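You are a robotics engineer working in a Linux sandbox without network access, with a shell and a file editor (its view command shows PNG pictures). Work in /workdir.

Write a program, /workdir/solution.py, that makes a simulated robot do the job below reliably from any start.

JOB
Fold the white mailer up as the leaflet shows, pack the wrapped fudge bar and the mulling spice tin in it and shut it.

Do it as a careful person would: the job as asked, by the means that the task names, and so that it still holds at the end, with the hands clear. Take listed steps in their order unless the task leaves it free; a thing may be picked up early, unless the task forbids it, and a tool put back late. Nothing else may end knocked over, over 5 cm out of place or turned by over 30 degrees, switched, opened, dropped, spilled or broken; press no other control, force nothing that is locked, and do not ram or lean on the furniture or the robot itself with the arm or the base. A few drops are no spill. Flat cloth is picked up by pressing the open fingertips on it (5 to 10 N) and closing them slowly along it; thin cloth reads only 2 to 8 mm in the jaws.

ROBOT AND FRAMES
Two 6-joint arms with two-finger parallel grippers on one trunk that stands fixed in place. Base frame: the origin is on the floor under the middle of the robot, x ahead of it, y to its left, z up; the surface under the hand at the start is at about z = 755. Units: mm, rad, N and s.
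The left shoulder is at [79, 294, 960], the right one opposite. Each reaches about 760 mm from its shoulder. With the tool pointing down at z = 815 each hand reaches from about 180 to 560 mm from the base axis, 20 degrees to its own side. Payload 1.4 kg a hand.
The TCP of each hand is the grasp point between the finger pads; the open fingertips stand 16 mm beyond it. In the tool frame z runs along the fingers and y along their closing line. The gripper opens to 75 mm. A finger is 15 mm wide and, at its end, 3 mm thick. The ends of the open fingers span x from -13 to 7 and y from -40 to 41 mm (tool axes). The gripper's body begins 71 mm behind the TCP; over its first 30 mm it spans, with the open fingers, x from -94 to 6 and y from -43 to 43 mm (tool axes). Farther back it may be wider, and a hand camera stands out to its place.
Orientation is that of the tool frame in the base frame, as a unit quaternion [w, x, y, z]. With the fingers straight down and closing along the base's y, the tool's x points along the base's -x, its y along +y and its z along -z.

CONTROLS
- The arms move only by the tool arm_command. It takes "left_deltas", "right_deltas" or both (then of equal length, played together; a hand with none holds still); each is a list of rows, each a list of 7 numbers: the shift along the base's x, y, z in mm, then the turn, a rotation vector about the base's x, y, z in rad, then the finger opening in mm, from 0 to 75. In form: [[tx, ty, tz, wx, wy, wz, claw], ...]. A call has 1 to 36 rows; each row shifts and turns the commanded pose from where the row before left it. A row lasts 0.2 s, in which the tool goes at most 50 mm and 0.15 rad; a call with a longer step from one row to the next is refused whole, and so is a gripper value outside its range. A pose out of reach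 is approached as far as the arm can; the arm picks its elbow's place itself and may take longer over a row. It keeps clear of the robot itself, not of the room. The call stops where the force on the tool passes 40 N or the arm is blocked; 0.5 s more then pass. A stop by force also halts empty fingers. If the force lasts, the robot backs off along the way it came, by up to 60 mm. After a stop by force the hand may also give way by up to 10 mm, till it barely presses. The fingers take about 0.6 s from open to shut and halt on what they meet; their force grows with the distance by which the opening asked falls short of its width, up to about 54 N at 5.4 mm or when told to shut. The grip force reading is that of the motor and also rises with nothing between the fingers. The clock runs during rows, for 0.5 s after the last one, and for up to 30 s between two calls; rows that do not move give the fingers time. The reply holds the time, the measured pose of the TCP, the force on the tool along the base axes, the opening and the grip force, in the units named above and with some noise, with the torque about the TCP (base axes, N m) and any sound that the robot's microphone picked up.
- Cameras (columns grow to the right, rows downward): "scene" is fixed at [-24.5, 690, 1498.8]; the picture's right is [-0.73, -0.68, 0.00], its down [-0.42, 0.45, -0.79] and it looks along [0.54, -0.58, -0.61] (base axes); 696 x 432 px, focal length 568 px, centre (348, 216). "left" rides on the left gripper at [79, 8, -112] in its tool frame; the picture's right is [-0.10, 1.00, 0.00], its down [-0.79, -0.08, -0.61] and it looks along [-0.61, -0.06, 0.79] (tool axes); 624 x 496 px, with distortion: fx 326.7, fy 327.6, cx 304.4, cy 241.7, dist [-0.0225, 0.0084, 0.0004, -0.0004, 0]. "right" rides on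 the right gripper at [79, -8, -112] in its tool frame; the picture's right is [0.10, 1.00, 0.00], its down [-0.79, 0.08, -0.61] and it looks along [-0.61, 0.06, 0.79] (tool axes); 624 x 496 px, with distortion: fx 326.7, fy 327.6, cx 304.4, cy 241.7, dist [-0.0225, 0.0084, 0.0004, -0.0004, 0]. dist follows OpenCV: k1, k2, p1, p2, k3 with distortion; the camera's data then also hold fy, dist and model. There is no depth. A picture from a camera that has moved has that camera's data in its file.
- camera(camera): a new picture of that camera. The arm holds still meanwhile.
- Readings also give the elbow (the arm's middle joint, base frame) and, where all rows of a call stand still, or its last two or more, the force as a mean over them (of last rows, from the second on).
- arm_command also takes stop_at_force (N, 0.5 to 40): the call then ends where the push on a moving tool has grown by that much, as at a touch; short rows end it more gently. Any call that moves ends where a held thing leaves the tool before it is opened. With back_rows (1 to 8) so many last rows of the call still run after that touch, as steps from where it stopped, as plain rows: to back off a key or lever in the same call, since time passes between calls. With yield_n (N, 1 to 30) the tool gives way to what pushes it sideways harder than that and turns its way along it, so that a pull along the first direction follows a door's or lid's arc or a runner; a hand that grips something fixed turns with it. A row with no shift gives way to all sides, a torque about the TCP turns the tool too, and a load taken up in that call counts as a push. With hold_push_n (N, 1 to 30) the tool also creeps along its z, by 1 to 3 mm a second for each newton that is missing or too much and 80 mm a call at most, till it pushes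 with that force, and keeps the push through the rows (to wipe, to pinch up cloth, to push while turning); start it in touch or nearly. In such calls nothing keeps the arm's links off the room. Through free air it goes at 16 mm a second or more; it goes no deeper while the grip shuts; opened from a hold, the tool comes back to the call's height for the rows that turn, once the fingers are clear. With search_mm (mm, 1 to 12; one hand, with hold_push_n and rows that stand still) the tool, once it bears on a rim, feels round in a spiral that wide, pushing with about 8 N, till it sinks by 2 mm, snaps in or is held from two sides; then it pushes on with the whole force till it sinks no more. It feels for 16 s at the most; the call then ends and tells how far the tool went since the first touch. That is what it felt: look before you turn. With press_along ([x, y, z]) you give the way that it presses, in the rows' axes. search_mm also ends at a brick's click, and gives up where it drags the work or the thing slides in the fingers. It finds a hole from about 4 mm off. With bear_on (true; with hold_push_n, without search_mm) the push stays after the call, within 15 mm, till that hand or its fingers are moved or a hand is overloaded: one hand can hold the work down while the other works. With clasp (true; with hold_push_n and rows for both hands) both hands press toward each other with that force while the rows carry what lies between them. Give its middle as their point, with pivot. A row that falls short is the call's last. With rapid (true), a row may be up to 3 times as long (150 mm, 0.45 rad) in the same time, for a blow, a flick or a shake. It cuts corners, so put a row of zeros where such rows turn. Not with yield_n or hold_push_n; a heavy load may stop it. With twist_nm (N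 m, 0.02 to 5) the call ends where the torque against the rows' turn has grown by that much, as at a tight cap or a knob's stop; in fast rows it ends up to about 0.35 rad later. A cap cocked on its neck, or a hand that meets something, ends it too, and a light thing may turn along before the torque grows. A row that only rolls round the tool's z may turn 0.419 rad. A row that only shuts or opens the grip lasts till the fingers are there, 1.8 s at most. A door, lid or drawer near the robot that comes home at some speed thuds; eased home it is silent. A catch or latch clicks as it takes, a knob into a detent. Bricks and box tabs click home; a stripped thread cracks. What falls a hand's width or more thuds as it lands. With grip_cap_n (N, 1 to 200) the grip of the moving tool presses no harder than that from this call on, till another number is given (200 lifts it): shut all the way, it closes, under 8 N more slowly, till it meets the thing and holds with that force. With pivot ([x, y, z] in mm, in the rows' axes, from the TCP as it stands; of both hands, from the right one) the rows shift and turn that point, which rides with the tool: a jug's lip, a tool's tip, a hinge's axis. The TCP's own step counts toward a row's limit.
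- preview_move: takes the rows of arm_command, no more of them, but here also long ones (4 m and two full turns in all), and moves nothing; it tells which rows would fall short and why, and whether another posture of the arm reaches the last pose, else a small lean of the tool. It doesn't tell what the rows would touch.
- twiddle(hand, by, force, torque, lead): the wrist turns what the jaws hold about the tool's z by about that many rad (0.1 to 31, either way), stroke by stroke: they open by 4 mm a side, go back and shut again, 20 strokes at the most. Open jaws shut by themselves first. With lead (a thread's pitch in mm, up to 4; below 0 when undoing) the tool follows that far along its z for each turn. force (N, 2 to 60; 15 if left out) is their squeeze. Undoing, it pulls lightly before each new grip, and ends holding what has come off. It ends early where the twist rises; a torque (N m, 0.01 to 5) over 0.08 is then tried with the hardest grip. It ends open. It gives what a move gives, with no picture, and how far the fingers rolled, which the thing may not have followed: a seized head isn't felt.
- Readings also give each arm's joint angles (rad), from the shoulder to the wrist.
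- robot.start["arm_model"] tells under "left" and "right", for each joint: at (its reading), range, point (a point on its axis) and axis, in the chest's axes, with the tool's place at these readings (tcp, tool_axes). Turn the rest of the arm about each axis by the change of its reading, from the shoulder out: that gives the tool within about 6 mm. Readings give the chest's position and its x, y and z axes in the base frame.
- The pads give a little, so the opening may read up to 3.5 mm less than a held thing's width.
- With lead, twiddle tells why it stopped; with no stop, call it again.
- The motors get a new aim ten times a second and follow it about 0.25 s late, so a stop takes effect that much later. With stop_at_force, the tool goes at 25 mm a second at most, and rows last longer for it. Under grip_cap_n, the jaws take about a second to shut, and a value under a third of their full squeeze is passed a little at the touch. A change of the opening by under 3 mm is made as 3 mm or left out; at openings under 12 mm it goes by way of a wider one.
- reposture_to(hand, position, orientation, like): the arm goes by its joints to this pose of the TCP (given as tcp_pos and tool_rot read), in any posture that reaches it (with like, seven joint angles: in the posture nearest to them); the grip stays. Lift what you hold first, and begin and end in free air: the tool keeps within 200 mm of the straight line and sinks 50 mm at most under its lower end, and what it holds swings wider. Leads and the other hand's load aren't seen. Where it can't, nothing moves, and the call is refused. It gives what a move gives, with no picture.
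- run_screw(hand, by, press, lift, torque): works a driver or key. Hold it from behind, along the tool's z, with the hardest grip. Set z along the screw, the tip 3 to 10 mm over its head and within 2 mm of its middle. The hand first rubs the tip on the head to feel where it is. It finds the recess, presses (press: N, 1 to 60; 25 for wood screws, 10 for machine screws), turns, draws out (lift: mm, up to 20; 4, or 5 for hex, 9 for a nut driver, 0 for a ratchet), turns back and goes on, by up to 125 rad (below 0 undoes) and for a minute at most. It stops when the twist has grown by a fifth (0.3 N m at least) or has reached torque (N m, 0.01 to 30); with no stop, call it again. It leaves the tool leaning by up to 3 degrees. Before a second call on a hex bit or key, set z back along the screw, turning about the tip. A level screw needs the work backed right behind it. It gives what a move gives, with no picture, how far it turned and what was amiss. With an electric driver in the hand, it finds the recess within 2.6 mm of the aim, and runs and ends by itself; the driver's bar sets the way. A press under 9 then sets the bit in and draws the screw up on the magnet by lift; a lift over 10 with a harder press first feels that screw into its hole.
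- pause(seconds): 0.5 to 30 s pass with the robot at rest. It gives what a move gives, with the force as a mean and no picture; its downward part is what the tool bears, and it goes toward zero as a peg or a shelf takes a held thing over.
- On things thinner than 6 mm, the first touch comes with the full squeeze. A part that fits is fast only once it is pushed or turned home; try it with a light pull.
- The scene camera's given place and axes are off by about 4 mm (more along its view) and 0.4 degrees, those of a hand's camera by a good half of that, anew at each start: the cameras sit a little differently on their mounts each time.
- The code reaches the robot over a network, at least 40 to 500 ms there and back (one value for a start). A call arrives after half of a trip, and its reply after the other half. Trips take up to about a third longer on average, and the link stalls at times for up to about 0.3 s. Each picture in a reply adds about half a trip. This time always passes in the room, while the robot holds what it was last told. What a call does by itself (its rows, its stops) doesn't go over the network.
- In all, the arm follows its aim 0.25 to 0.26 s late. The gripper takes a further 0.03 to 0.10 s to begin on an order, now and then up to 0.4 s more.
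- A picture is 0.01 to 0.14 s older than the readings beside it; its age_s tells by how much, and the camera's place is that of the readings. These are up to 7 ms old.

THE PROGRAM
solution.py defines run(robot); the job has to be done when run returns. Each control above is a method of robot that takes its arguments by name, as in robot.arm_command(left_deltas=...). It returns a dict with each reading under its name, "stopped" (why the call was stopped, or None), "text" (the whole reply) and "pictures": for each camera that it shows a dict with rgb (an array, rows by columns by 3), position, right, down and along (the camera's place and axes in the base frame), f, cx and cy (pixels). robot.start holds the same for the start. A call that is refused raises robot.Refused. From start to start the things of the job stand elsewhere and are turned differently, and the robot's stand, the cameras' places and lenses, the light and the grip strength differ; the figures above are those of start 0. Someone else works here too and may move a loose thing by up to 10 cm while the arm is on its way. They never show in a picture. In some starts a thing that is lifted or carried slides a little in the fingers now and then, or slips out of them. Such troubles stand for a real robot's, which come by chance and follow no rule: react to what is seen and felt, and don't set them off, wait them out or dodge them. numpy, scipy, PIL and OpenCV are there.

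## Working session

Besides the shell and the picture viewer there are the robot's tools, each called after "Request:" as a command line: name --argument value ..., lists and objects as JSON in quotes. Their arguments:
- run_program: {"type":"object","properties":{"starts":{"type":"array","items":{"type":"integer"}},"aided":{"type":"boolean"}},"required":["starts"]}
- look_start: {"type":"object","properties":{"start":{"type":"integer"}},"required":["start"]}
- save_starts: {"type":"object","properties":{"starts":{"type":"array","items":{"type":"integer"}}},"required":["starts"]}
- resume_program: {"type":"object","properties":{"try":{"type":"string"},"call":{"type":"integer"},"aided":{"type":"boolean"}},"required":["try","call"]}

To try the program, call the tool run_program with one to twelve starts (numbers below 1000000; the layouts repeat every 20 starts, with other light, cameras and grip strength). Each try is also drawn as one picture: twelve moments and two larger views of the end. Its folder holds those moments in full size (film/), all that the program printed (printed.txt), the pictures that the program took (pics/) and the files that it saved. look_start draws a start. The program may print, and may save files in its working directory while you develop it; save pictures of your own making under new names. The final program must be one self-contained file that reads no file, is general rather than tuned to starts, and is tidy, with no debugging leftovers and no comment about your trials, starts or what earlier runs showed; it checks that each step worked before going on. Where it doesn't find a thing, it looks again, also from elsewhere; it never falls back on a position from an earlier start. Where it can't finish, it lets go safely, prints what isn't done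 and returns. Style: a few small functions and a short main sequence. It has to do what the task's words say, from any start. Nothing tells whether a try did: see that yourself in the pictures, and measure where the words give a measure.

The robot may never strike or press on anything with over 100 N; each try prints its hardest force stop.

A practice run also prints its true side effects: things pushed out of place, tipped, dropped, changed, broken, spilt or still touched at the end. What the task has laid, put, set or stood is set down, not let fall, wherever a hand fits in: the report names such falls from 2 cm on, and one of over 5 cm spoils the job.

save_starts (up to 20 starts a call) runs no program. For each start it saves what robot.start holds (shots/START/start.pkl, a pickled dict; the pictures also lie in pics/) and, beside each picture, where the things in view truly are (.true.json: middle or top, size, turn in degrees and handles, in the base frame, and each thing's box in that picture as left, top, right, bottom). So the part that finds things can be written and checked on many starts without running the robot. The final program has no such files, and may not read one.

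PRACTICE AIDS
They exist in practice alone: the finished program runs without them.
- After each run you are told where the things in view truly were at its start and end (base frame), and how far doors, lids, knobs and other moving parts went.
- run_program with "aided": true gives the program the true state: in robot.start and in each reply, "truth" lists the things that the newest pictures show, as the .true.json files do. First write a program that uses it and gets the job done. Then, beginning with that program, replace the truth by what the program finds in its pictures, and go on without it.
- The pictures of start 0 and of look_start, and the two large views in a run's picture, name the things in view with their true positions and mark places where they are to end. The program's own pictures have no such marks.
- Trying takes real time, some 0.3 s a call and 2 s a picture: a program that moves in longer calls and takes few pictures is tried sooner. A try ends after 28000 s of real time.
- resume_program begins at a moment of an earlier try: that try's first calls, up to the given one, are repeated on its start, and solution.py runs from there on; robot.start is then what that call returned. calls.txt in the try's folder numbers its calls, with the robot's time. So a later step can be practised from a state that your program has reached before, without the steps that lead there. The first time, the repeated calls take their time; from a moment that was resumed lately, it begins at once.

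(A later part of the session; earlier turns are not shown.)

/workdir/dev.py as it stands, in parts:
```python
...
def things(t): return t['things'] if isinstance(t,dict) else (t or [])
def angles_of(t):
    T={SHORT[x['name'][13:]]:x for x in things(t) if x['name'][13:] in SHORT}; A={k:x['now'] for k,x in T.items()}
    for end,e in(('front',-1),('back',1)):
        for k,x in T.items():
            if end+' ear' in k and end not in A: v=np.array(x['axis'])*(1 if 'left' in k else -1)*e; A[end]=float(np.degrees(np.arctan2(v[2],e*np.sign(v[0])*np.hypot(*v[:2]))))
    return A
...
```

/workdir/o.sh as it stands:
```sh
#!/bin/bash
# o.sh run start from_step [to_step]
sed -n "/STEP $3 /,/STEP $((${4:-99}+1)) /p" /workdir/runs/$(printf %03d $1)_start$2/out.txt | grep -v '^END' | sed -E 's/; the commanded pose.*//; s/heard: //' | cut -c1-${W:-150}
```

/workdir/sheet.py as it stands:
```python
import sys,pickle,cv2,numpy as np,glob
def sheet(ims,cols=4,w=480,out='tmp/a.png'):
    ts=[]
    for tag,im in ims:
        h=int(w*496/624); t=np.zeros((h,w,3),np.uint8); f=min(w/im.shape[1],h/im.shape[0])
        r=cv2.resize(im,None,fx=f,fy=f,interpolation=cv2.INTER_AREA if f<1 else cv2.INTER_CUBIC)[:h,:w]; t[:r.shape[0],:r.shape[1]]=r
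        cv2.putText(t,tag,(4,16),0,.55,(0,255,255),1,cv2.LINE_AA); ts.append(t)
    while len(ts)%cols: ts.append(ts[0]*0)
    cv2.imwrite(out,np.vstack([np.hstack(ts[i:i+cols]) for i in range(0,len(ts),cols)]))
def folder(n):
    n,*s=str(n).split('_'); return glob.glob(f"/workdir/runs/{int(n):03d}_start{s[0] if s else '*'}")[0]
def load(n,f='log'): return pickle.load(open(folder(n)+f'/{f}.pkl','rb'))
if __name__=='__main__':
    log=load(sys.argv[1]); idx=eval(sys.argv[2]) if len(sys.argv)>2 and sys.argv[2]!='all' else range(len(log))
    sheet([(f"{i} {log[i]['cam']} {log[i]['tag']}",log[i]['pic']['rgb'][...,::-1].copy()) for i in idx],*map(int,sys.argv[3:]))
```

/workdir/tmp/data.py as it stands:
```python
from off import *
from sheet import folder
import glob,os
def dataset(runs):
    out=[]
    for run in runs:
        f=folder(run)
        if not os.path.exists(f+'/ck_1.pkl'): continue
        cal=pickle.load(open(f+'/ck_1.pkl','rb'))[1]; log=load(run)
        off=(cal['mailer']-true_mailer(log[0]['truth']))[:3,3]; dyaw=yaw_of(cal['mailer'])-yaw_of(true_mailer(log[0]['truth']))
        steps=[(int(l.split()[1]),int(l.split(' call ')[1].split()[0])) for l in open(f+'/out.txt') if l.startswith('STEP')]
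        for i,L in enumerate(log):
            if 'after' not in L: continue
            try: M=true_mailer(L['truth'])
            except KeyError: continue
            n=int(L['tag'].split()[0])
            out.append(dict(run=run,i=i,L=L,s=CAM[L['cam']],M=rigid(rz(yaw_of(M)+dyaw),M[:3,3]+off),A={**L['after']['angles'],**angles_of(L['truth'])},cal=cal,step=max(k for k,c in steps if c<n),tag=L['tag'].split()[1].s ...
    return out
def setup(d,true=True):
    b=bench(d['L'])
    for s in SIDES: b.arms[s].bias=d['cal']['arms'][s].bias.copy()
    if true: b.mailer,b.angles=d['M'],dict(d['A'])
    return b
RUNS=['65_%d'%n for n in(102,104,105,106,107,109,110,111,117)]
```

```bash
cd /workdir/tmp && cat ov.py | head -30; OMP_NUM_THREADS=1 python3 ov.py "[('69_162',34),('69_178',39),('69_162',36),('69_165',35)]" 2 624; ../o.sh 69 165 7 | head
```

```text
from data import *
from sheet import sheet
from dev import ab
def overlay(d,true=False,z=2,full=False):
    s=d['s']; b=setup(d,true)
    try: v=b.sight(s,{} if true else d['L']['loose'])
    except Stuck: v=b.look(s)
    cam=inv(b.mailer)@v.pose
    im=cv2.resize((255*(v.rgb[...,::-1]/255.)**.7).astype('u1'),None,fx=z,fy=z,interpolation=cv2.INTER_CUBIC); P=[]
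    for E,c in zip(mailer_edges(cam,b.angles),((0,0,255),(255,100,0))):
        for p in v.project(apply(inv(cam),E)[:,0]): cv2.circle(im,tuple(int(x) for x in np.clip((p+.5)*z,-9999,9999)),2,c,-1); P.append(p)
    P=np.array(P); lo=np.maximum(P.min(0)-15,0)*z; hi=(P.max(0)+15)*z
    return im[int(lo[1]):int(hi[1]),int(lo[0]):int(hi[0])]
if __name__=='__main__':
    want=eval(sys.argv[1]); D={(d['run'],d['i']):d for d in dataset({w[0] for w in want})}
    sheet([(str(w),overlay(D[w[:2]],*w[2:])) for w in want],int(sys.argv[2]),int(sys.argv[3]),'/workdir/tmp/a.png')
STEP 7 fold the right front ear in call 197 t384 real717
 #35 199 fold_ear:1071 L 0.84 0.83 M384,1,0 d-1,0 err-2,3,0 h1 front=87/88 back=86/87
 #36 205 fold_ear:1073 R 0.86 0.86 M385,-2,-0 d0,-2 err-3,2,1 h6 front=87/87 back=85/86 RFE=-11/-11 RW=1/-1
 #37 215 fold_ear:1079 R 0.78 0.78 0.77 0.78 0.78 0.78 0.77 0.78 M384,-0,-0 d-2,2 err-4,4,1 h6 front=84/87 back=85/86 RFE=90/94
STEP 8 fold the left back ear in call 217 t427 real844
 #38 219 fold_ear:1071 R 0.83 0.83 M384,-0,-0 d0,0 err-4,4,1 h6 front=86/87 back=85/86
 #39 224 fold_ear:1073 L 0.87 0.88 M382,2,0 d-1,3 err-2,3,1 h3 front=86/87 back=88/88 LBE=-17 LW=-0/-1
 #40 235 fold_ear:1079 L 0.78 0.79 0.80 0.80 0.78 0.79 0.80 0.79 M381,1,0 d-2,-1 err-3,2,1 h2 front=86/87 back=87/88 LBE=98/97
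STEP 9 fold the right back ear in call 237 t472 real957
 #41 239 fold_ear:1071 L 0.78 0.78 0.78 0.78 M380,1,-0 d-1,-0 err-3,2,1 h2 front=86/87 back=87/88
```

```bash
cd /workdir && sed -n 235,500p src/a_base.py
```

```text
    def __init__(self, picture):
        self.rgb = picture['rgb']
        axes = np.column_stack([picture['right'], picture['down'], picture['along']])
        self.pose = rigid(Rotation.from_matrix(axes).as_matrix(), picture['position'])
        self.focal = vec(picture['f'], picture.get('fy', picture['f']))
        self.centre = vec(picture['cx'], picture['cy'])
        self.dist = picture.get('dist', (0, 0))
        self.smooth = cv2.GaussianBlur(self.rgb.astype('f4'), (0, 0), 0.6)
        self.hidden = np.ones(self.rgb.shape[:2], 'u1')
        self.hidden[2:-2, 2:-2] = 0

    def project(self, P):
        xy = P[..., :2] / np.maximum(P[..., 2:], 5)
        r = np.minimum((xy ** 2).sum(-1, keepdims=True), 2)
        return self.centre + self.focal * xy * (1 + r * (self.dist[0] + r * self.dist[1]))

    def hide(self, P, margin):
        if P[:, 2].max() > 5:
            hull = cv2.convexHull(np.clip(self.project(P), -5000, 5000).astype('i4'))
            cv2.fillConvexPoly(self.hidden, hull, 1)
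            cv2.polylines(self.hidden, [hull], True, 1, 2 * margin)

    def trace(self, edges):
        """The pixels of edges, and their normals toward the dark side."""
        uv, outward, onward = self.project(edges).transpose(1, 0, 2)
        normal = unit(onward - uv)[:, ::-1] * (1, -1)
        return uv, normal * np.sign(np.sum(normal * (outward - uv), 1, keepdims=True))

    def steps(self, edges, reach, rising):
        """Across each edge, the five clearest steps in colour within reach: their offsets in pixels and their weights,
        in which a step to a brighter colour counts by the factor rising. Also tells which edges are in view."""
        uv, normal = self.trace(edges)
        out = np.arange(-reach - 1, reach + 1.1, 0.5)
        at = (uv[:, None] + normal[:, None] * out[:, None]).astype('f4')
        along = np.float32(normal[:, None, ::-1] * (1, -1))
        line = np.mean([cv2.remap(self.smooth, at + d * along, None, cv2.INTER_LINEAR) for d in (-1.5, 0, 1.5)], 0)
        free = cv2.remap(self.hidden, at, None, cv2.INTER_NEAREST, borderValue=1) == 0
        free &= edges[:, :1, 2] > 25
        drop = line[:, :-2] - line[:, 2:]
        size = np.sqrt(np.mean(drop ** 2, -1))
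        before, height, after = size[:, :-2], size[:, 1:-1], size[:, 2:]
        weight = (height >= before) * (height > after) * free[:, 2:-2] * np.maximum(height - 2, 0) / (height + 4)
        weight *= np.where(drop[:, 1:-1, 2] > 0, 1, rising)
        offset = out[2:-2] + 0.25 * (before - after) / np.minimum(before - 2 * height + after, -1e-6)
        best = np.argsort(-weight, 1)[:, :5]
        return np.take_along_axis(offset, best, 1), np.take_along_axis(weight, best, 1), free[:, len(out) // 2]

    def step_maps(self, reach):
        """For eight directions: how much each pixel speaks for a step within reach of it."""
        level = np.log(self.smooth.min(-1) + 20)
        slope = (cv2.Sobel(level, -1, 1, 0) + 1j * cv2.Sobel(level, -1, 0, 1)) / 8
        disc = cv2.getStructuringElement(cv2.MORPH_ELLIPSE, (2 * reach + 1,) * 2)
        maps = []
        for k in range(8):
            fall = -slope * np.exp(-1j * k * np.pi / 4)
            clear = np.clip((fall.real - 0.7 * np.abs(fall.imag) - 0.015) / 0.05, 0, 1) * (self.hidden == 0)
            near = cv2.dilate(clear, disc)
            maps.append((near - 0.25 - 0.5 * cv2.blur(near, (61, 61))) * (self.hidden == 0))
        return np.array(maps)

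    def support(self, maps, edges, shifts=np.zeros((1, 3))):
        """How much the picture speaks for the edges at each of the shifts."""
        direction = np.rint(np.arctan2(*self.trace(edges)[1].T[::-1]) * 4 / np.pi).astype(int) % 8
        uv = np.clip(self.project(edges[:, 0] + shifts[:, None]) + 0.5, 0, np.array(maps.shape[:0:-1]) - 1).astype(int)
        return maps[direction, uv[..., 1], uv[..., 0]].sum(1)

    def fit(self, shape, spread, reaches, rising=0):
        """Fit a shape's parameters, which lie within about spread of zero, to the steps in the picture.

        shape(x) picks the edges that show at x and gives the function that places them. For each reach, many
        scattered trials are drawn toward the steps near them, and the one that explains most of them is kept."""
        x, random = np.zeros(len(spread)), np.random.default_rng(0)
        for reach in reaches:
            place = shape(x)
            uv, normal = self.trace(place(x))
            offset, weight, _ = self.steps(place(x), reach, rising)
            J = np.column_stack([np.sum((self.project(place(x + d)[:, 0]) - uv) * normal, 1) / 0.01
                                 for d in 0.01 * np.eye(len(x))])
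            trials = random.normal(size=(40, len(x))) * spread
            trials *= np.linspace(0, 0.6 * reach, 40)[:, None] / (np.abs(trials @ J.T).mean(1, keepdims=True) + reach / 4)
            for width in np.geomspace(max(1, reach / 3), 0.8, 10):
                miss = offset - (trials @ J.T)[..., None]
                near = 1 / (1 + (miss / width) ** 2)
                pull = IMAGE_WEIGHT * weight * near ** 2 / width ** 2
                score = IMAGE_WEIGHT * np.max(weight * near, 2).sum(1) - np.sum(((x + trials) / spread) ** 2, 1)
                trials += np.linalg.solve(J.T @ (pull.sum(2)[..., None] * J) + np.diag(spread ** -2),
                                          (np.sum(pull * miss, 2) @ J - (x + trials) / spread ** 2)[..., None])[..., 0]
            x = x + trials[score.argmax()]
        return x

    def agreement(self, edges, rising=0):
        """The share of the edges in view that the picture bears out, counting at least 70 as in view."""
        offset, weight, in_view = self.steps(edges, 4, rising)
        near = np.abs(offset) < np.clip(200 / edges[:, :1, 2], 1.3, 3.5)
        return np.sum(np.any(near & (weight > 0.15), 1)) / max(70, in_view.sum())


def edges_along(points, spacing, outward):
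    """Edges at even spacing on a polyline; outward(point, direction) points to their dark side."""
    edges = []
    for a, b in zip(points[:-1], points[1:]):
        n, onward = max(1, int(np.linalg.norm(b - a) / spacing)), unit(b - a)
        for p in a + np.outer((np.arange(n) + 0.5) / n, b - a):
            edges.append((p, p + 0.1 * unit(outward(p, onward)), p + 0.1 * onward))
    return np.array(edges)


def edges_around(outline, spacing, sense=1):
    """Edges on a level outline that is bright inside (sense 1) or dark inside (sense -1)."""
    sense *= np.sign(cv2.contourArea(np.float32(outline), True))
    return edges_along(np.c_[outline, np.zeros(len(outline))], spacing, lambda p, t: np.cross(t, (0, 0, sense)))


def nudged(pose, x, pivot):
    return shift(*x[:3]) @ about(pivot, turn(x[3:6])) @ pose


def fit_mount(view, arm):
    """Where a hand's camera sits, from the outline of its dark fingers."""
    eye = arm.mount[:3, 3]
    edges = np.vstack([edges_along(FINGER_OUTLINE * (1, s, 1) + (0, s * arm.width / 2, 0), 1.5,
                                   lambda p, t: s * np.cross(t, p - eye)) for s in SIDES])
    view = copy.copy(view)
    view.hidden = 0 * view.hidden
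    x = view.fit(lambda _: lambda x: apply(inv(shift(*x) @ arm.mount), edges), vec(4, 4, 4), (14, 8, 4, 2.5))
    return shift(*x) @ arm.mount


# ---------------------------------------------------------------- the mailer

CARD = 3.0


def part(s, name):
    return f'{SIDES[s]} {name}'


def mailer_panels():
    """name: (parent, point on its crease, axis of its fold, outline), as the blank lies flat."""
    def mirrored(*half):
        return list(half) + [(x, -y) for x, y in half[::-1]]
    front = mirrored((-54, 86.5), (-116, 86.5), (-116, 10.5), (-108.5, 7.5), (-105.5, 0.1))
    flap = mirrored((220, 74), (257, 74), (265, 72.5), (271, 68), (275.5, 62), (277, 54))
    ear = [(57.3, 87), (57.3, 133), (60.5, 137), (98, 137), (113, 112), (114, 87)]
    wing = [(118, 79), (121, 92), (127, 101), (137, 111), (150, 122), (162, 131), (196, 131), (215, 79)]
    panels = {'floor': (None, (0, 0), (1, 0, 0), mirrored((-54, 88), (54, 88))),
              'front': ('floor', (-54, 0), (0, 1, 0), front),
              'back': ('floor', (54, 0), (0, -1, 0), mirrored((54, 86.5), (115, 86.5))),
              'lid': ('back', (115, 0), (0, -1, 0), mirrored((115, 78), (220, 78))),
              'flap': ('lid', (220, 0), (0, -1, 0), flap)}
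    for s in SIDES:
        for name, parent, crease, outline in (
                ('front ear', 'front', 85.3, [(-x, y) for x, y in ear]),
                ('back ear', 'back', 85.3, ear),
                ('wing', 'lid', 77.3, wing),
                ('outer', 'floor', 88.3, [(56, 88), (56, 150), (-56, 150), (-56, 88)]),
                ('top', part(s, 'outer'), 149.4, [(52, 150), (52, 156), (-52, 156), (-52, 150)]),
                ('inner', part(s, 'top'), 155.6, [(52, 156), (49.5, 218), (-49.5, 218), (-52, 156)])):
            panels[part(s, name)] = (parent, (0, s * crease), (s, 0, 0), [(x, s * y) for x, y in outline])
    return panels


PANELS = mailer_panels()
SLOTS = [[(x, y), (x, y + 4.5), (x + 22.3, y + 4.5), (x + 22.3, y), (x, y)] for x in (17.8, -40.1) for y in (80.5, -85)]


def blank_edges():
    """The edges of all slots and panels on both faces of the flat blank. For each, the number of its panel and that
    of the panel which folds there: 0 for a cut edge."""
    found = [(edge, 0, 0) for slot in SLOTS for edge in edges_around(slot, 3, -1)]
    for k, (name, (parent, _, _, outline)) in enumerate(PANELS.items()):
        edges = edges_around(outline + outline[:1], 3)
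        beyond = edges[:, 0] + 20 * (edges[:, 1] - edges[:, 0])
        crease = np.max([max(j, k) * inside(panel[3], beyond) for j, (other, panel) in enumerate(PANELS.items())
                         if name == panel[0] or other == parent], 0)
        found += [(edge, k, j) for edge, j in zip(edges, crease)]
    return map(np.array, zip(*[(edge + (0, 0, z), k, j) for edge, k, j in found for z in (0, CARD)]))


EDGES, EDGE_PANEL, EDGE_CREASE = blank_edges()


def panel_poses(angles):
    """Each panel's map from the flat blank to the mailer's frame."""
    poses = {}
    for name, (parent, crease, axis, _) in PANELS.items():
        fold = about(vec(*crease, CARD / 2), turn(angles.get(name, 0) * vec(*axis)))
        poses[name] = poses.get(parent, np.eye(4)) @ fold
    return poses


def on_panel(name, point, angles):
    """Where a point of the flat blank lies once folded, and which way its panel goes on folding."""
    pose = panel_poses(angles)[name]
    return apply(pose, point), pose[:3, 2]


def folded(numbers, angles):
    stack = np.array(list(panel_poses(angles).values()))[EDGE_PANEL[numbers]]
    return EDGES[numbers] @ stack[:, :3, :3].transpose(0, 2, 1) + stack[:, None, :3, 3]


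def in_sight(P, eye, angles, panel=-1):
    """Which of these points no panel but their own hides from an eye."""
    seen = np.ones(len(P), bool)
    for k, (name, pose) in enumerate(panel_poses(angles).items()):
        a, b = (apply(inv(pose), p) for p in (eye, P))
        f = (a[2] - CARD * (a[2] > 0)) / (a[2] - b[:, 2] + 1e-9)
        seen &= ~((f > 0) & (f < 0.999) & (panel != k) & inside(PANELS[name][3], a + f[:, None] * (b - a)))
    return seen


def edges_in_sight(eye, angles):
    """The numbers of the edges that show to an eye: the borders of faces and of cut sides that are turned to it."""
    eyes = np.array([apply(inv(pose), eye) for pose in panel_poses(angles).values()])[EDGE_PANEL]
    face = (eyes[:, 2] > CARD / 2) == (EDGES[:, 0, 2] > 0)
    side = np.sum(unit(eyes - EDGES[:, 0]) * unit(EDGES[:, 1] - EDGES[:, 0]), 1) > 0.4
    bent = np.abs([angles.get(name, 0) for name in PANELS])[EDGE_CREASE] > 35
    shown = np.flatnonzero(np.where(EDGE_CREASE, face & bent, face | side))
    return shown[in_sight(folded(shown, angles)[:, 0], eye, angles, EDGE_PANEL[shown])]


def mailer_edges(camera, angles):
    """The edges that show to a camera: those that stand out against the room, and the others."""
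    eye = camera[:3, 3]
    shown = edges_in_sight(eye, angles)
    edges = folded(shown, angles)
    P, outward, onward = edges.transpose(1, 0, 2)
    across = unit(np.cross(P - eye, onward - P))
    beside = P + 2 * across * np.sign(np.sum(across * (outward - P), 1, keepdims=True))
    outline = in_sight(eye + 10 * (beside - eye), eye, angles, EDGE_PANEL[shown])
    return edges[outline], edges[~outline]


def search_place(view, camera, angles, span):
    """Slide and turn the mailer on the table by up to span: the best support, and the camera's pose in its frame."""
    edges, maps = mailer_edges(camera, angles)[0][::2], view.step_maps(5)
    steps = np.arange(-span, span + 1, 4)
    shifts = vec(*[(x, y, 0) for x in steps for y in steps])
    found = []
    for yaw in 2.5 * np.arange(-min(span // 8, 12), min(span // 8, 12) + 1):
        support = view.support(maps, apply(inv(camera) @ rigid(rz(yaw)), edges), shifts @ camera[:3, :3])
        support -= (np.linalg.norm(shifts, axis=1) + 2 * abs(yaw)) / span
        found.append((support.max(), inv(rigid(rz(yaw), shifts[support.argmax()])) @ camera))
    return max(found, key=lambda place: place[0])


def search_angles(view, camera, angles, loose):
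    """Try each loose crease through its range (name: low, high) and keep the angle with the best support."""
    maps, angles = view.step_maps(3), dict(angles)
    either_way = np.maximum(maps, np.roll(maps, 4, 0)) - 0.1
    for name in [name for name in PANELS if name in loose]:
        def support(angle):
            outline, inner = (apply(inv(camera), edges) for edges in mailer_edges(camera, {**angles, name: angle}))
            return view.support(maps, outline)[0] + view.support(either_way, inner)[0] - abs(angle - angles[name]) / 30
        angles[name] = max([angles[name], *np.arange(*loose[name], 3.0)], key=support)
    return angles


def fit_mailer(view, camera, angles, loose, doubt):
    """Refine the camera's pose in the mailer's frame and the loose creases; also gives the picture's agreement."""
    def state(x):
        moved = {name: angles[name] + d for name, d in zip(loose, x[6:])}
        return nudged(camera, x, apply(camera, (0, 0, 140))), {**angles, **moved}

    def shape(x):
```

```bash
cd /workdir && sed -n 500,530p src/a_base.py
```

```text
    def shape(x):
        pose, now = state(x)
        shown = edges_in_sight(pose[:3, 3], now)

        def place(x):
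            pose, now = state(x)
            return apply(inv(pose), folded(shown, now))
        return place
    spread = np.r_[doubt * vec(4, 4, 3, 1, 1, 2), [5.0] * len(loose)]
    camera, angles = state(view.fit(shape, spread, np.geomspace(10 * doubt, 3, 2 + doubt), 0.7))
    return camera, angles, view.agreement(apply(inv(camera), np.vstack(mailer_edges(camera, angles))), 0.7)


def locate(view, mailer, shapes, loose, doubt=1):
    """The camera's pose in the mailer's frame and the creases' angles, beginning with each of the shapes that it may
    have. The search widens till the picture agrees."""
    guess, fits = inv(mailer) @ view.pose, []
    for span, enough in ((0, 0.82), (32, 0.65), (128, 0.5)):
        for angles in shapes:
            camera = search_place(view, guess, angles, span)[1] if span else guess
            fits.append(fit_mailer(view, camera, angles, loose, doubt))
            if loose:
                camera = fits[-1][0]
                fits.append(fit_mailer(view, camera, search_angles(view, camera, angles, loose), loose, doubt))
        *best, agreement = max(fits, key=lambda fit: fit[2])
        if agreement > enough:
            return best
    raise Stuck('the mailer is not in sight')


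# ---------------------------------------------------------------- the things to pack
```

View /workdir/tmp/a.png

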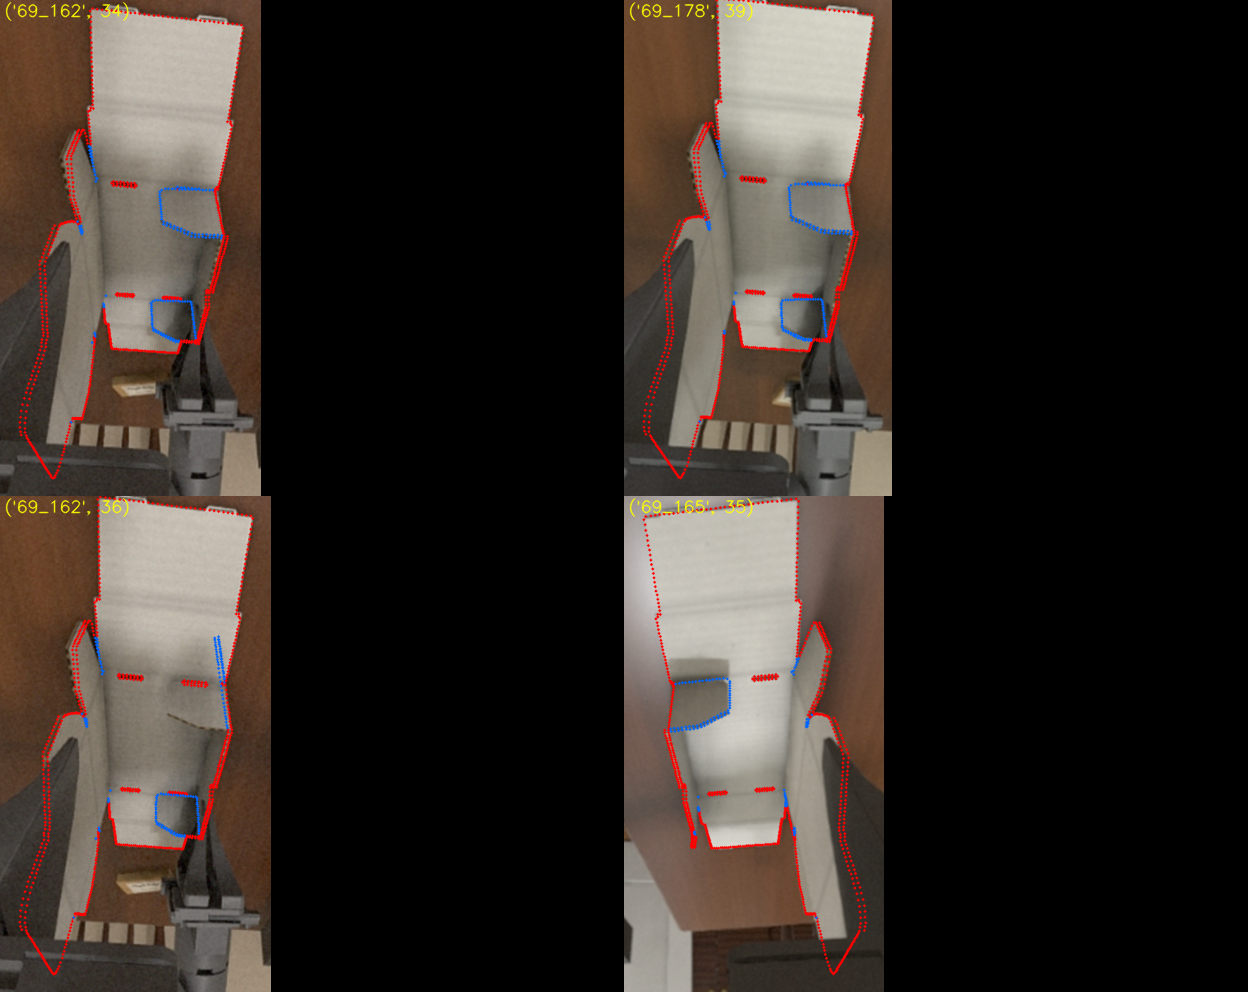

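```bash
cd /workdir && ./o.sh 69 160 17 | cut -c1-170; ./o.sh 69 175 16 | cut -c1-170; cat tmp/calls.py; python3 tmp/calls.py "[('69_167',485,519)]" "M lid flap back front"
```

```text
STEP 17 shut the lid call 445 t972 real2258
 #70 447 shut_lid:1449 L 0.76 0.77 0.76 0.77 0.77 0.77 0.44 0.45 M386,2,-0 d1,3 err-1,3,1 h1 lid=0/-0 flap=80/82
 #71 450 shut_lid:1452 R 0.80 0.80 M384,-1,-0 d-1,-3 err-3,-0,1 h3
 #72 456 shut_lid:1455 L 0.75 0.75 0.75 0.75 M384,-1,-0 d0,0 err-3,-0,1 h1 lid=0/-0 flap=80/82
 #73 471 shut_lid:1458 L 0.46 0.63 0.47 0.63 0.47 0.63 M385,2,0 d1,3 err-2,2,0 h2 lid=62/59 flap=80/82
 #74 491 shut_lid:1467 L 0.49 0.62 0.61 0.61 0.49 0.62 0.60 0.61 0.32 0.37 0.60 0.61 M388,3,-1 d3,1 err-2,2,1 h1 lid=54/52 flap!88/66
Trouble: the lid does not stay shut
 #75 495 shut_lid:1449 L 0.61 0.69 0.40 0.69 0.61 0.70 0.34 0.69 M389,4,-1 d1,1 err-1,3,1 h2 lid=54/52 flap=65/66
 #76 498 shut_lid:1452 R 0.72 0.72 M387,1,-1 d-2,-3 err-3,-0,1 h3
 #77 504 shut_lid:1455 L 0.70 0.71 0.71 0.70 M390,3,-1 d3,2 err-2,1,0 h1 lid=54/52 flap=66/66
 #78 524 shut_lid:1467 L 0.80 0.80 0.57 0.81 0.80 0.80 0.57 0.81 M391,6,-0 d1,3 err-1,1,1 h1 lid=86
STEP 16 fold the right wing call 425 t844 real1981
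 #66 427 fold_wing:1378 L 0.80 0.80 M385,0,-0 d0,0 err-6,-3,-0 h1
 #67 435 fold_wing:1380 R 0.82 0.81 0.81 0.81 M386,-3,-0 d1,-3 err-4,-7,-1 h1 lid=-1/-1 RW=0/-1
 #68 449 fold_wing:1391 R 0.70 0.78 0.69 0.74 M382,-2,-1 d-4,1 err-4,-4,-0 h1 lid=4/1 RW=17/16
Trouble: the right wing does not stay in
 #69 453 fold_wing:1378 L 0.76 0.76 M381,1,-1 d-1,3 err-5,-1,-0 h0
 #70 461 fold_wing:1380 R 0.78 0.79 0.79 0.79 M383,-4,-0 d-2,-4 err-5,-6,-0 h2 lid=3/1 RW=17/16
 #71 475 fold_wing:1391 R 0.80 0.79 0.80 0.80 M384,-2,0 d0,2 err-5,-4,-1 h2 lid=-1/-1 RW=88/91
STEP 17 shut the lid call 475 t936 real2273
 #72 477 shut_lid:1449 L 0.77 0.76 0.55 0.76 0.77 0.76 0.55 0.77 M384,1,0 d-0,3 err-5,-1,-1 h1 lid=-1/-1 flap=77/77
 #73 480 shut_lid:1452 R 0.83 M383,-3,1 d-1,-3 err-6,-5,-0 h2
 #74 486 shut_lid:1455 L 0.76 0.78 0.77 0.78 M382,0,0 d-0,3 err-7,-3,-1 h1 lid=-1 flap=76/77
 #75 501 shut_lid:1458 L 0.07 0.09 0.15 0.20 0.12 0.15 M382,0,0 d0,0 err76,5,-10 h1 lid=33/2 flap=76/77
 #76 503 shut_lid:1458 L 0.05 0.08 0.19 0.23 0.52 0.73 M300,-7,10 d-82,-6 err-6,-2,-0 h1 lid=3/2 flap=72/77
 #77 505 shut_lid:1458 L 0.77 0.77 0.77 0.77 M301,-6,9 d1,0 err-5,-1,-1 h-1 lid=5/2 flap=74/77
Trouble: the lid does not bend
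 #78 512 shut_lid:1449 L 0.75 0.74 0.74 0.74 0.74 0.75 0.75 0.75 M302,-5,10 d2,0 err-4,-0,-0 h1 lid=5/2 flap=75/77
 #79 515 shut_lid:1452 R 0.78 0.78 M300,-9,9 d-3,-4 err-6,-4,-1 h1
 #80 521 shut_lid:1455 L 0.72 0.72 0.72 0.71 M302,-5,10 d2,4 err-4,-1,-0 h0 lid=5/1 flap=74/77
 #81 536 shut_lid:1458 L 0.64 0.68 0.64 0.65 M301,-9,10 d-1,-4 err-4,-5,0 h4 lid=36/34 flap=74/77
 #82 556 shut_lid:1467 L 0.82 0.83 0.49 0.76 M307,3,10 d9,11 err-6,-1,-0 h2 lid=87
import sys; sys.path.insert(0,'/workdir')
import sheet,numpy as np,sol
from dev import *
np.set_printoptions(precision=0,suppress=True,linewidth=200)
show=sys.argv[2].split() if len(sys.argv)>2 else []
for run,lo,hi in eval(sys.argv[1]):
    print(run)
    for c in sheet.load(run,'calls'):
        if lo<=c['n']<=hi:
            r=c['reply']; o=[]
            for s,h in sol.SIDES.items():
                if h+'_deltas' in c['kw']: o.append(f"{h[0].upper()}{c['tips'][s][:3,3]} tr{(c['aim'][s]-c['tips'][s])[:3,3]} w{r[h+'_width']:.1f}/{c['kw'][h+'_deltas'][-1][-1]:.0f} F{r[h+'_finger_force']:.0f}")
            if o: print(c['n'],c['at'].split(':')[0][:9]+':'+c['at'].split(':')[1],*o,*[x for x in brief(r.get('truth')).split() if x.split('=')[0] in show or x[0] in 'My' and 'M' in show],'CLICK'*r['text'].count('click'),'STOP' if r['stopped'] else '')
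69_167
486 bend_lid:1421 L[ 65.  -1. 202.] tr[2. 1. 3.] w0.0/0 F39 M377,2,0 y1 back=90 flap=78 front=89  
487 bend_lid:1422 L[ 67.   1. 202.] tr[-0. -1.  3.] w0.0/0 F40 M377,2,0 y1 back=90 flap=78 front=89  
488 bend_lid:1422 L[ 66.   2. 201.] tr[ 1. -2.  4.] w0.0/0 F39 M377,2,0 y1 back=90 flap=78 front=89  
489 bend_lid:1423 L[ 66.   1. 144.] tr[ 1. -1.  6.] w0.0/0 F39 M377,2,0 y1 back=90 flap=78 front=89  
490 bend_lid:1425 L[ 50.   1. 143.] tr[-0. -1.  7.] w0.0/0 F39 M377,2,0 y1 back=91 flap=78 front=89 lid=6  
491 bend_lid:1425 L[ 37.   0. 145.] tr[-4. -0.  3.] w0.0/0 F40 M377,2,0 y1 back=91 flap=78 front=89 lid=12  
492 bend_lid:1425 L[ 21.   0. 141.] tr[-4. -0.  2.] w0.0/0 F39 M376,2,0 y1 back=91 flap=78 front=89 lid=23  
493 bend_lid:1425 L[  0.   0. 132.] tr[ 3. -0.  2.] w0.0/0 F40 M376,2,0 y1 back=91 flap=78 front=89 lid=39  
494 bend_lid:1425 L[-10.  -1. 124.] tr[ 0.  1. -1.] w0.0/0 F40 M376,2,0 y1 back=91 flap=78 front=89 lid=48  
495 bend_lid:1425 L[-21.  -1. 108.] tr[1. 1. 1.] w0.0/0 F40 M376,2,0 y1 back=91 flap=78 front=89 lid=61  
497 bend_lid:1427 L[ 15.   2. 138.] tr[ 1. -2.  4.] w0.0/0 F39 M376,2,0 y1 back=91 flap=78 front=89 lid=60  
498 bend_lid:1428 L[ 17.   2. 183.] tr[ 0. -2. 10.] w0.0/0 F39 M376,2,0 y1 back=91 flap=78 front=89 lid=59  
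499 shut_lid:1458 L[-11. 151. 186.] tr[ 1. -1.  4.] w0.0/0 F39 M376,2,0 y1 back=91 flap=78 front=90 lid=59  
501 tuck_flap:1436 L[-44.  -0. 149.] tr[2. 0. 3.] w74.5/74 F0 M376,2,0 y1 back=91 flap=78 front=90 lid=59  
502 tuck_flap:1437 L[-42.  -1. 153.] tr[-1.  1. -1.] w74.5/74 F0 M376,2,0 y1 back=91 flap=78 front=90 lid=59  
503 tuck_flap:1438 L[-42.   1. 108.] tr[ 4. -1.  1.] w74.5/74 F0 M376,2,0 y1 back=91 flap=78 front=90 lid=60  
504 tuck_flap:1442 L[-36.   0. 102.] tr[ 6. -0.  2.] w57.4/57 F0 M376,2,0 y1 back=91 flap=78 front=90 lid=61  
505 tuck_flap:1442 L[-24.   1.  97.] tr[-2. -1.  3.] w49.7/50 F1 M376,2,0 y1 back=91 flap=96 front=90 lid=61  
506 tuck_flap:1442 L[-24.   2.  98.] tr[ 1. -2. -0.] w44.1/44 F1 M376,2,0 y1 back=91 flap=98 front=90 lid=61  
507 tuck_flap:1442 L[-26.   2.  98.] tr[ 6. -2. -0.] w39.2/38 F2 M377,3,0 y1 back=90 flap=98 front=91 lid=63  
508 tuck_flap:1442 L[-27.   2.  95.] tr[ 5. -2. -2.] w39.2/38 F2 M377,3,0 y1 back=89 flap=95 front=91 lid=67  
509 tuck_flap:1442 L[-29.   2.  90.] tr[ 5. -2. -2.] w39.2/38 F3 M378,3,0 y1 back=89 flap=91 front=91 lid=70  
510 tuck_flap:1442 L[-29.   3.  87.] tr[ 4. -3. -4.] w39.2/38 F3 M379,3,0 y0 back=89 flap=89 front=91 lid=73  
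511 tuck_flap:1442 L[-14.   7.  83.] tr[-11.  -7.  -2.] w37.1/38 F5 M401,5,0 y-8 back=91 flap=87 front=91 lid=73  
512 shut_lid:1461 L[-38.   6.  72.] tr[-5. -6. -7.] w56.7/57 F0 M402,5,0 y-8 back=91 flap=51 front=91 lid=86  
514 shut_lid:1464 L[-39.   3. 112.] tr[-4. -3.  3.] w57.0/57 F0 M402,5,0 y-8 back=91 flap=63 front=91 lid=64  
515 shut_lid:1465 L[-12. 151. 186.] tr[ 2. -1.  4.] w0.0/0 F39 M402,5,0 y-8 back=91 flap=63 front=91 lid=63  
516 leaning:823 R[ -1. -93. 134.] tr[0. 2. 0.] w64.4/64 F0 M400,6,0 y-9 back=91 flap=63 front=91 lid=53  
517 leaning:824 R[ -10. -151.  189.] tr[0. 1. 1.] w0.0/0 F39 M400,6,0 y-9 back=91 flap=63 front=91 lid=53  
518 shut_lid:1467 L[-11. 151. 187.] tr[ 1. -1.  3.] w0.0/0 F39 M400,6,0 y-9 back=91 flap=63 front=91 lid=53  
```

```bash
cd /workdir && cat tmp/data.py tmp/e15.py; cat sheet.py | head -30
```

```text
from off import *
from sheet import folder
import glob,os
def dataset(runs):
    out=[]
    for run in runs:
        f=folder(run)
        if not os.path.exists(f+'/ck_1.pkl'): continue
        cal=pickle.load(open(f+'/ck_1.pkl','rb'))[1]; log=load(run)
        off=(cal['mailer']-true_mailer(log[0]['truth']))[:3,3]; dyaw=yaw_of(cal['mailer'])-yaw_of(true_mailer(log[0]['truth']))
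        steps=[(int(l.split()[1]),int(l.split(' call ')[1].split()[0])) for l in open(f+'/out.txt') if l.startswith('STEP')]
        for i,L in enumerate(log):
            if 'after' not in L: continue
            try: M=true_mailer(L['truth'])
            except KeyError: continue
            n=int(L['tag'].split()[0])
            out.append(dict(run=run,i=i,L=L,s=CAM[L['cam']],M=rigid(rz(yaw_of(M)+dyaw),M[:3,3]+off),A={**L['after']['angles'],**angles_of(L['truth'])},cal=cal,step=max(k for k,c in steps if c<n),tag=L['tag'].split()[1].split(':')[0]))
    return out
def setup(d,true=True):
    b=bench(d['L'])
    for s in SIDES: b.arms[s].bias=d['cal']['arms'][s].bias.copy()
    if true: b.mailer,b.angles=d['M'],dict(d['A'])
    return b
RUNS=['65_%d'%n for n in(102,104,105,106,107,109,110,111,117)]
from data import *
import sol,sys,time
from multiprocessing import Pool
R=['66_%d'%n for n in(120,121,123,128,132,139)]+['67_%d'%n for n in(120,135,102)]
D=[d for d in dataset(R) if d['tag']=='shut_lid' and d['s']==1 and d['L']['state']['angles']['lid']>80]
FIT=[]; fit=sol.fit_mailer
def fit2(*a,**k): r=fit(*a,**k); FIT.append(f"{r[2]:.2f}:{r[1]['lid']:.0f}"); return r
sol.fit_mailer=fit2
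def one(d):
    o=[]
    for loose,shapes in (({'lid':(20,92)},({'lid':91,'flap':88,'back':90},{'lid':45,'flap':80})),):
        b=bench(d['L']); del FIT[:]
        try: b.sight(1,loose,shapes)
        except Stuck: pass
        o.append(' '.join(FIT)+f" -> {b.angles['lid']:.0f}")
    T=angles_of(d['L']['truth'])
    return f"{d['run']}#{d['i']} true {T.get('lid',0):.0f} "+' | '.join(o)
if __name__=='__main__':
  with Pool(2) as p: print('\n'.join(p.map(one,D)))
import sys,pickle,cv2,numpy as np,glob
def sheet(ims,cols=4,w=480,out='tmp/a.png'):
    ts=[]
    for tag,im in ims:
        h=int(w*496/624); t=np.zeros((h,w,3),np.uint8); f=min(w/im.shape[1],h/im.shape[0])
        r=cv2.resize(im,None,fx=f,fy=f,interpolation=cv2.INTER_AREA if f<1 else cv2.INTER_CUBIC)[:h,:w]; t[:r.shape[0],:r.shape[1]]=r
        cv2.putText(t,tag,(4,16),0,.55,(0,255,255),1,cv2.LINE_AA); ts.append(t)
    while len(ts)%cols: ts.append(ts[0]*0)
    cv2.imwrite(out,np.vstack([np.hstack(ts[i:i+cols]) for i in range(0,len(ts),cols)]))
def folder(n):
    n,*s=str(n).split('_'); return glob.glob(f"/workdir/runs/{int(n):03d}_start{s[0] if s else '*'}")[0]
def load(n,f='log'): return pickle.load(open(folder(n)+f'/{f}.pkl','rb'))
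if __name__=='__main__':
    log=load(sys.argv[1]); idx=eval(sys.argv[2]) if len(sys.argv)>2 and sys.argv[2]!='all' else range(len(log))
    sheet([(f"{i} {log[i]['cam']} {log[i]['tag']}",log[i]['pic']['rgb'][...,::-1].copy()) for i in idx],*map(int,sys.argv[3:]))
```

```bash
cd /workdir && python3 - <<'E'
import sheet,numpy as np,cv2,glob,re
from dev import *
np.set_printoptions(precision=1,suppress=True,linewidth=200)
ims=[]
for f in sorted(glob.glob('runs/06[89]_start*')):
    run=f[6:8]+'_'+f.split('start')[1]
    C=sheet.load(run,'calls'); L=sheet.load(run)
    for i,c in enumerate(C):
        if c['at'].startswith('bend_lid') and not C[i-1]['at'].startswith('bend_lid') :
            seq=[]; j=i
            while C[j]['at'].startswith('bend_lid'): seq.append(C[j]); j+=1
            A=lambda c: angles_of(c['reply'].get('truth') or [])
            lids=[A(c).get('lid',-99) for c in seq]
            pre=[l for l in L if int(l['tag'].split()[0])<c['n']]
            r=[l for l in pre if l['cam']=='right'][-1]; l=pre[-1]
            def err(x):
                m=[t for t in things(x['truth']) if t['name']=='white mailer'][0]; return x['after']['mailer'][:2,3]-m['centre'][:2]
            a=A(seq[0])
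            print(run,c['n'],'max',max(lids),'end',lids[-1],'R tips',c['tips'][-1][:3,3],'errR',err(r),'errL',err(l),{k:round(a.get(k,0),1) for k in('left wing','right wing','right top','right inner','left inner')})
E
```

```text
68_141 448 max 59.6 end 34.7 R tips [ -0.1 -90.9  63.2] errR [-0.   0.9] errL [1.5 2.9] {'left wing': 92.5, 'right wing': 95.2, 'right top': 83.2, 'right inner': 96.1, 'left inner': 97.0}
68_143 450 max 59.5 end 34.7 R tips [ -3.  -90.8  62.8] errR [-1.9  3.1] errL [-2.1  5.7] {'left wing': 92.2, 'right wing': 92.2, 'right top': 84.2, 'right inner': 95.1, 'left inner': 0}
68_144 451 max 59.6 end 34.7 R tips [  0.2 -92.9  60.8] errR [ 5. -0.] errL [5.4 1.1] {'left wing': 92.0, 'right wing': 89.4, 'right top': 80.9, 'right inner': 98.4, 'left inner': 0}
68_146 512 max 60.5 end 35.3 R tips [ -4.3 -88.3  62.6] errR [-3.6 -3.3] errL [-1.  -1.6] {'left wing': 91.7, 'right wing': 97.1, 'right top': 83.4, 'right inner': 95.9, 'left inner': 0}
68_148 541 max 59.4 end 34.5 R tips [ -3.4 -89.3  61.5] errR [-12.5  -5.3] errL [-11.9  -4.5] {'left wing': 91.2, 'right wing': 96.6, 'right top': 81.6, 'right inner': 97.7, 'left inner': 0}
68_151 475 max 58.9 end 34.3 R tips [ -4.8 -91.   60.3] errR [-3.1  3.4] errL [-1.5  4.5] {'left wing': 92.3, 'right wing': 91.2, 'right top': 80.4, 'right inner': 98.8, 'left inner': 0}
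68_154 447 max 57.7 end 33.5 R tips [ -4.7 -88.3  62.2] errR [-7.5 -1.1] errL [-4.2 -0.8] {'left wing': 90.6, 'right wing': 91.3, 'right top': 83.1, 'right inner': 96.2, 'left inner': 0}
68_156 521 max 59.7 end 56.6 R tips [ -2.8 -88.7  63. ] errR [ 4.6 -3. ] errL [ 5.8 -2.2] {'left wing': 91.8, 'right wing': 93.9, 'right top': 81.3, 'right inner': 98.0, 'left inner': 0}
68_157 507 max 59.4 end 34.5 R tips [ -3.7 -87.9  62. ] errR [ 2.4 -2. ] errL [ 4.2 -2.6] {'left wing': 91.1, 'right wing': 94.0, 'right top': 81.3, 'right inner': 97.9, 'left inner': 0}
69_150 483 max 58.3 end 33.8 R tips [ -2.3 -87.7  62.5] errR [1.8 3.6] errL [2.4 2.4] {'left wing': 92.2, 'right wing': 90.9, 'right top': 81.9, 'right inner': 97.4, 'left inner': 0}
69_160 457 max 60.4 end 59.5 R tips [ -4.4 -86.   62.6] errR [-2.9 -0.3] errL [-2.7 -0.2] {'left wing': 91.8, 'right wing': 95.6, 'right top': 82.9, 'right inner': 96.4, 'left inner': 0}
69_165 453 max 59.1 end 34.4 R tips [  0.6 -92.2  61. ] errR [-4.4  0.2] errL [-1.8  2.2] {'left wing': 90.9, 'right wing': 90.7, 'right top': 80.6, 'right inner': 98.6, 'left inner': 0}
69_167 486 max 60.8 end 59.4 R tips [ -2.1 -90.2  62.7] errR [ 7.1 -1.9] errL [7.8 0.1] {'left wing': 91.3, 'right wing': 94.7, 'right top': 84.1, 'right inner': 95.2, 'left inner': 0}
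69_169 454 max 59.6 end 34.7 R tips [ -2.5 -91.7  62.5] errR [-4.1 -0.9] errL [-3.7  1.9] {'left wing': 91.8, 'right wing': 96.3, 'right top': 83.2, 'right inner': 96.1, 'left inner': 0}
69_172 445 max 59.8 end 34.8 R tips [ -2.2 -89.6  62.1] errR [-0.7 -1.4] errL [-0.8  0.3] {'left wing': 91.4, 'right wing': 96.1, 'right top': 83.2, 'right inner': 96.1, 'left inner': 0}
69_173 481 max 59.1 end 34.3 R tips [ -3.6 -89.6  59.2] errR [-14.6  -2. ] errL [-14.2  -1.6] {'left wing': 93.0, 'right wing': 89.8, 'right top': 80.8, 'right inner': 98.4, 'left inner': 0}
69_175 487 max 11.8 end 1.5 R tips [ -52.2 -132.8   10.6] errR [-6.3 -4.7] errL [-6.6 -2.9] {'left wing': 91.8, 'right wing': 90.6, 'right top': 80.9, 'right inner': 98.4, 'left inner': 0}
69_175 522 max 58.8 end 34.1 R tips [ -5.  -90.6  62. ] errR [-5.8 -4.3] errL [-4.5 -0.8] {'left wing': 91.6, 'right wing': 90.6, 'right top': 80.9, 'right inner': 98.4, 'left inner': 0}
```

```bash
cd /workdir && python3 - <<'E'
import sheet,numpy as np,cv2,glob,re
from dev import *
np.set_printoptions(precision=1,suppress=True,linewidth=200)
for run,n in(('69_167',486),('69_160',457),('68_156',521),('69_175',487),('69_175',522),('69_165',453),('69_169',454),('69_173',481),('68_144',451)):
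    C=sheet.load(run,'calls'); print(run)
    for c in C:
        if n-7<=c['n']<n and 'right_deltas' in c['kw']:
            t=c['reply'].get('truth') or []; m=[x for x in things(t) if x['name']=='white mailer']; a=angles_of(t)
            print('  ',c['n'],c['at'],c['tips'][-1][:3,3],'aim',c['aim'][-1][:3,3],m[0]['centre'][:2] if m else '',a.get('right wing'),c['reply']['right_wrist_force'])
E
```

```text
69_167
   480 shut_lid:1453 [   1.  -102.3   92.5] aim [   1. -101.   94.] [376.0, 1.0] 91.4 [4.1, 0.5, -1.4]
   481 shut_lid:1453 [   1.1 -100.6   94.8] aim [   1. -101.   94.] [376.0, 1.0] 91.4 [2.4, 0.7, -1.4]
   482 leaning:819 [ -0.5 -85.5  70.6] aim [ -0.  -85.5  71. ] [376.0, 2.0] 92.1 [0.4, -0.6, 2.3]
   483 leaning:820 [ -1.4 -87.3  62.8] aim [ -0.  -85.5  64. ] [376.0, 2.0] 94.6 [-1.2, -0.3, 19.7]
69_160
   451 shut_lid:1453 [  -0.8 -103.5   91.6] aim [   2.1 -102.4   94.2] [387.0, -1.0] 89.2 [-2.8, -0.2, -0.7]
   452 shut_lid:1453 [   4.2 -100.5   94.6] aim [   2.1 -102.4   94.2] [387.0, -1.0] 89.2 [1.1, 0.0, -1.5]
   453 leaning:819 [ -2.9 -85.4  68.8] aim [ -0.  -85.5  71. ] [387.0, -1.0] 91.9 [0.4, -0.8, 1.7]
   454 leaning:820 [ -4.  -86.   62.6] aim [ -0.  -85.5  64. ] [387.0, -1.0] 95.6 [-1.5, -0.7, 21.4]
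68_156
   515 shut_lid:1426 [   0.3 -101.5   92.8] aim [   1.6 -102.    93.4] [378.0, 1.0] 93.2 [1.5, 0.0, -0.2]
   516 shut_lid:1426 [   2.9 -100.9   94.9] aim [   1.6 -102.    93.4] [378.0, 1.0] 93.2 [-1.4, -0.3, -1.3]
   517 leaning:819 [ -1.  -84.9  70.6] aim [ -0.  -85.5  71. ] [378.0, 2.0] 93.5 [0.2, -0.1, 1.6]
   518 leaning:820 [ -1.7 -87.2  63.1] aim [ -0.  -85.5  64. ] [378.0, 2.0] 93.2 [-0.9, -0.2, 18.6]
69_175
   481 shut_lid:1453 [   0.9 -101.    93.3] aim [   0.9 -102.1   94.3] [389.0, 2.0] 90.6 [1.4, 0.2, -0.5]
   482 shut_lid:1453 [   1.1 -103.    93.9] aim [   0.9 -102.1   94.3] [389.0, 2.0] 90.6 [1.3, -1.2, -1.7]
   483 leaning:819 [  1.2 -84.8  73.7] aim [ -0.  -85.5  71. ] [389.0, 3.0] 90.9 [0.7, -1.1, 1.4]
   484 leaning:820 [ -46.8 -125.2   13.6] aim [ -0.  -85.5  64. ] [389.0, 3.0] 90.6 [-0.6, -1.1, -0.6]
69_175
   516 shut_lid:1453 [   2.4 -102.2   92.1] aim [   3.4 -101.8   93.5] [306.0, -5.0] 90.4 [3.0, 0.0, -0.8]
   517 shut_lid:1453 [   7.1 -100.5   95.8] aim [   3.4 -101.8   93.5] [306.0, -5.0] 90.4 [-1.2, -0.1, -0.9]
   518 leaning:819 [  0.4 -83.7  71.2] aim [ -0.  -85.5  71. ] [306.0, -4.0] 90.7 [-0.6, -0.2, 1.7]
   519 leaning:820 [ -2.5 -86.7  62. ] aim [ -0.  -85.5  64. ] [306.0, -4.0] 90.6 [2.6, 1.4, 18.5]
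69_165
   446 shut_lid:1451 [   2.3 -145.2  113.9] aim [  -0.  -145.5  114. ] [386.0, -3.0] 90.7 [-0.5, 0.3, 1.6]
   447 shut_lid:1452 [   1.8 -105.1   94.6] aim [  -0.  -105.5   94. ] [386.0, -3.0] 90.7 [-0.2, -1.0, 1.0]
   449 leaning:819 [  2.2 -85.9  72.6] aim [ -0.  -85.5  71. ] [386.0, -3.0] 91.7 [-0.1, -1.6, 1.2]
   450 leaning:820 [  2.5 -89.6  61.9] aim [ -0.  -85.5  64. ] [386.0, -3.0] 91.6 [-1.7, -1.5, 19.3]
69_169
   448 shut_lid:1453 [   0.  -101.1   91.5] aim [   1.7 -100.1   94.4] [383.0, -4.0] 91.6 [-2.8, -0.2, -0.5]
   449 shut_lid:1453 [  0.4 -99.6  92.9] aim [   1.7 -100.1   94.4] [383.0, -4.0] 91.6 [1.0, -0.1, -0.3]
   450 leaning:819 [ -1.7 -84.8  68.6] aim [ -0.  -85.5  71. ] [383.0, -3.0] 93.7 [0.9, -0.1, 0.9]
   451 leaning:820 [ -1.5 -88.   62.5] aim [ -0.  -85.5  64. ] [383.0, -3.0] 96.3 [0.1, 1.3, 19.1]
69_173
   474 shut_lid:1452 [  -0.  -104.2   93.8] aim [  -0.  -105.5   94. ] [395.0, 2.0] 89.5 [1.3, -0.8, 2.0]
   476 shut_lid:1453 [   3.3 -102.5   95.1] aim [   3.4 -101.4   95.5] [395.0, 2.0] 89.5 [-1.3, 0.3, 0.2]
   477 leaning:819 [  1.  -85.1  68.9] aim [ -0.  -85.5  71. ] [395.0, 3.0] 90.2 [0.3, -0.4, 2.2]
   478 leaning:820 [ -3.  -87.9  59.1] aim [ -0.  -85.5  64. ] [395.0, 3.0] 90.2 [2.0, 0.1, 18.0]
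68_144
   444 shut_lid:1425 [  -0.4 -104.9   91.6] aim [  -0.  -105.5   94. ] [375.0, -1.0] 89.4 [-1.0, -0.5, 1.3]
   446 shut_lid:1426 [   0.8 -101.7   93.2] aim [   0.9 -101.4   93.9] [375.0, -1.0] 89.4 [0.9, -0.9, -1.0]
   447 leaning:819 [ -0.2 -86.3  69.7] aim [ -0.  -85.5  71. ] [375.0, -1.0] 90.2 [0.6, -1.2, 2.0]
   448 leaning:820 [ -0.  -90.6  61.1] aim [ -0.  -85.5  64. ] [375.0, -1.0] 89.4 [0.4, -1.5, 18.5]
```

```bash
cd /workdir && python3 - <<'E'
import sheet,cv2
ims=[]
for run,i in(('69_167',79),('69_160',72),('69_175',74),('69_165',None),('69_167',80),('69_167',78)):
    L=sheet.load(run)
    if i is None: i=[k for k,l in enumerate(L) if 'shut_lid:1455' in l['tag']][0]
    im=L[i]['pic']['rgb'][...,::-1].copy()
    ims.append((f'{run} {i}',im[150:450,130:500]))
sheet.sheet(ims,3,520)
E
```

```text
(no output)
```

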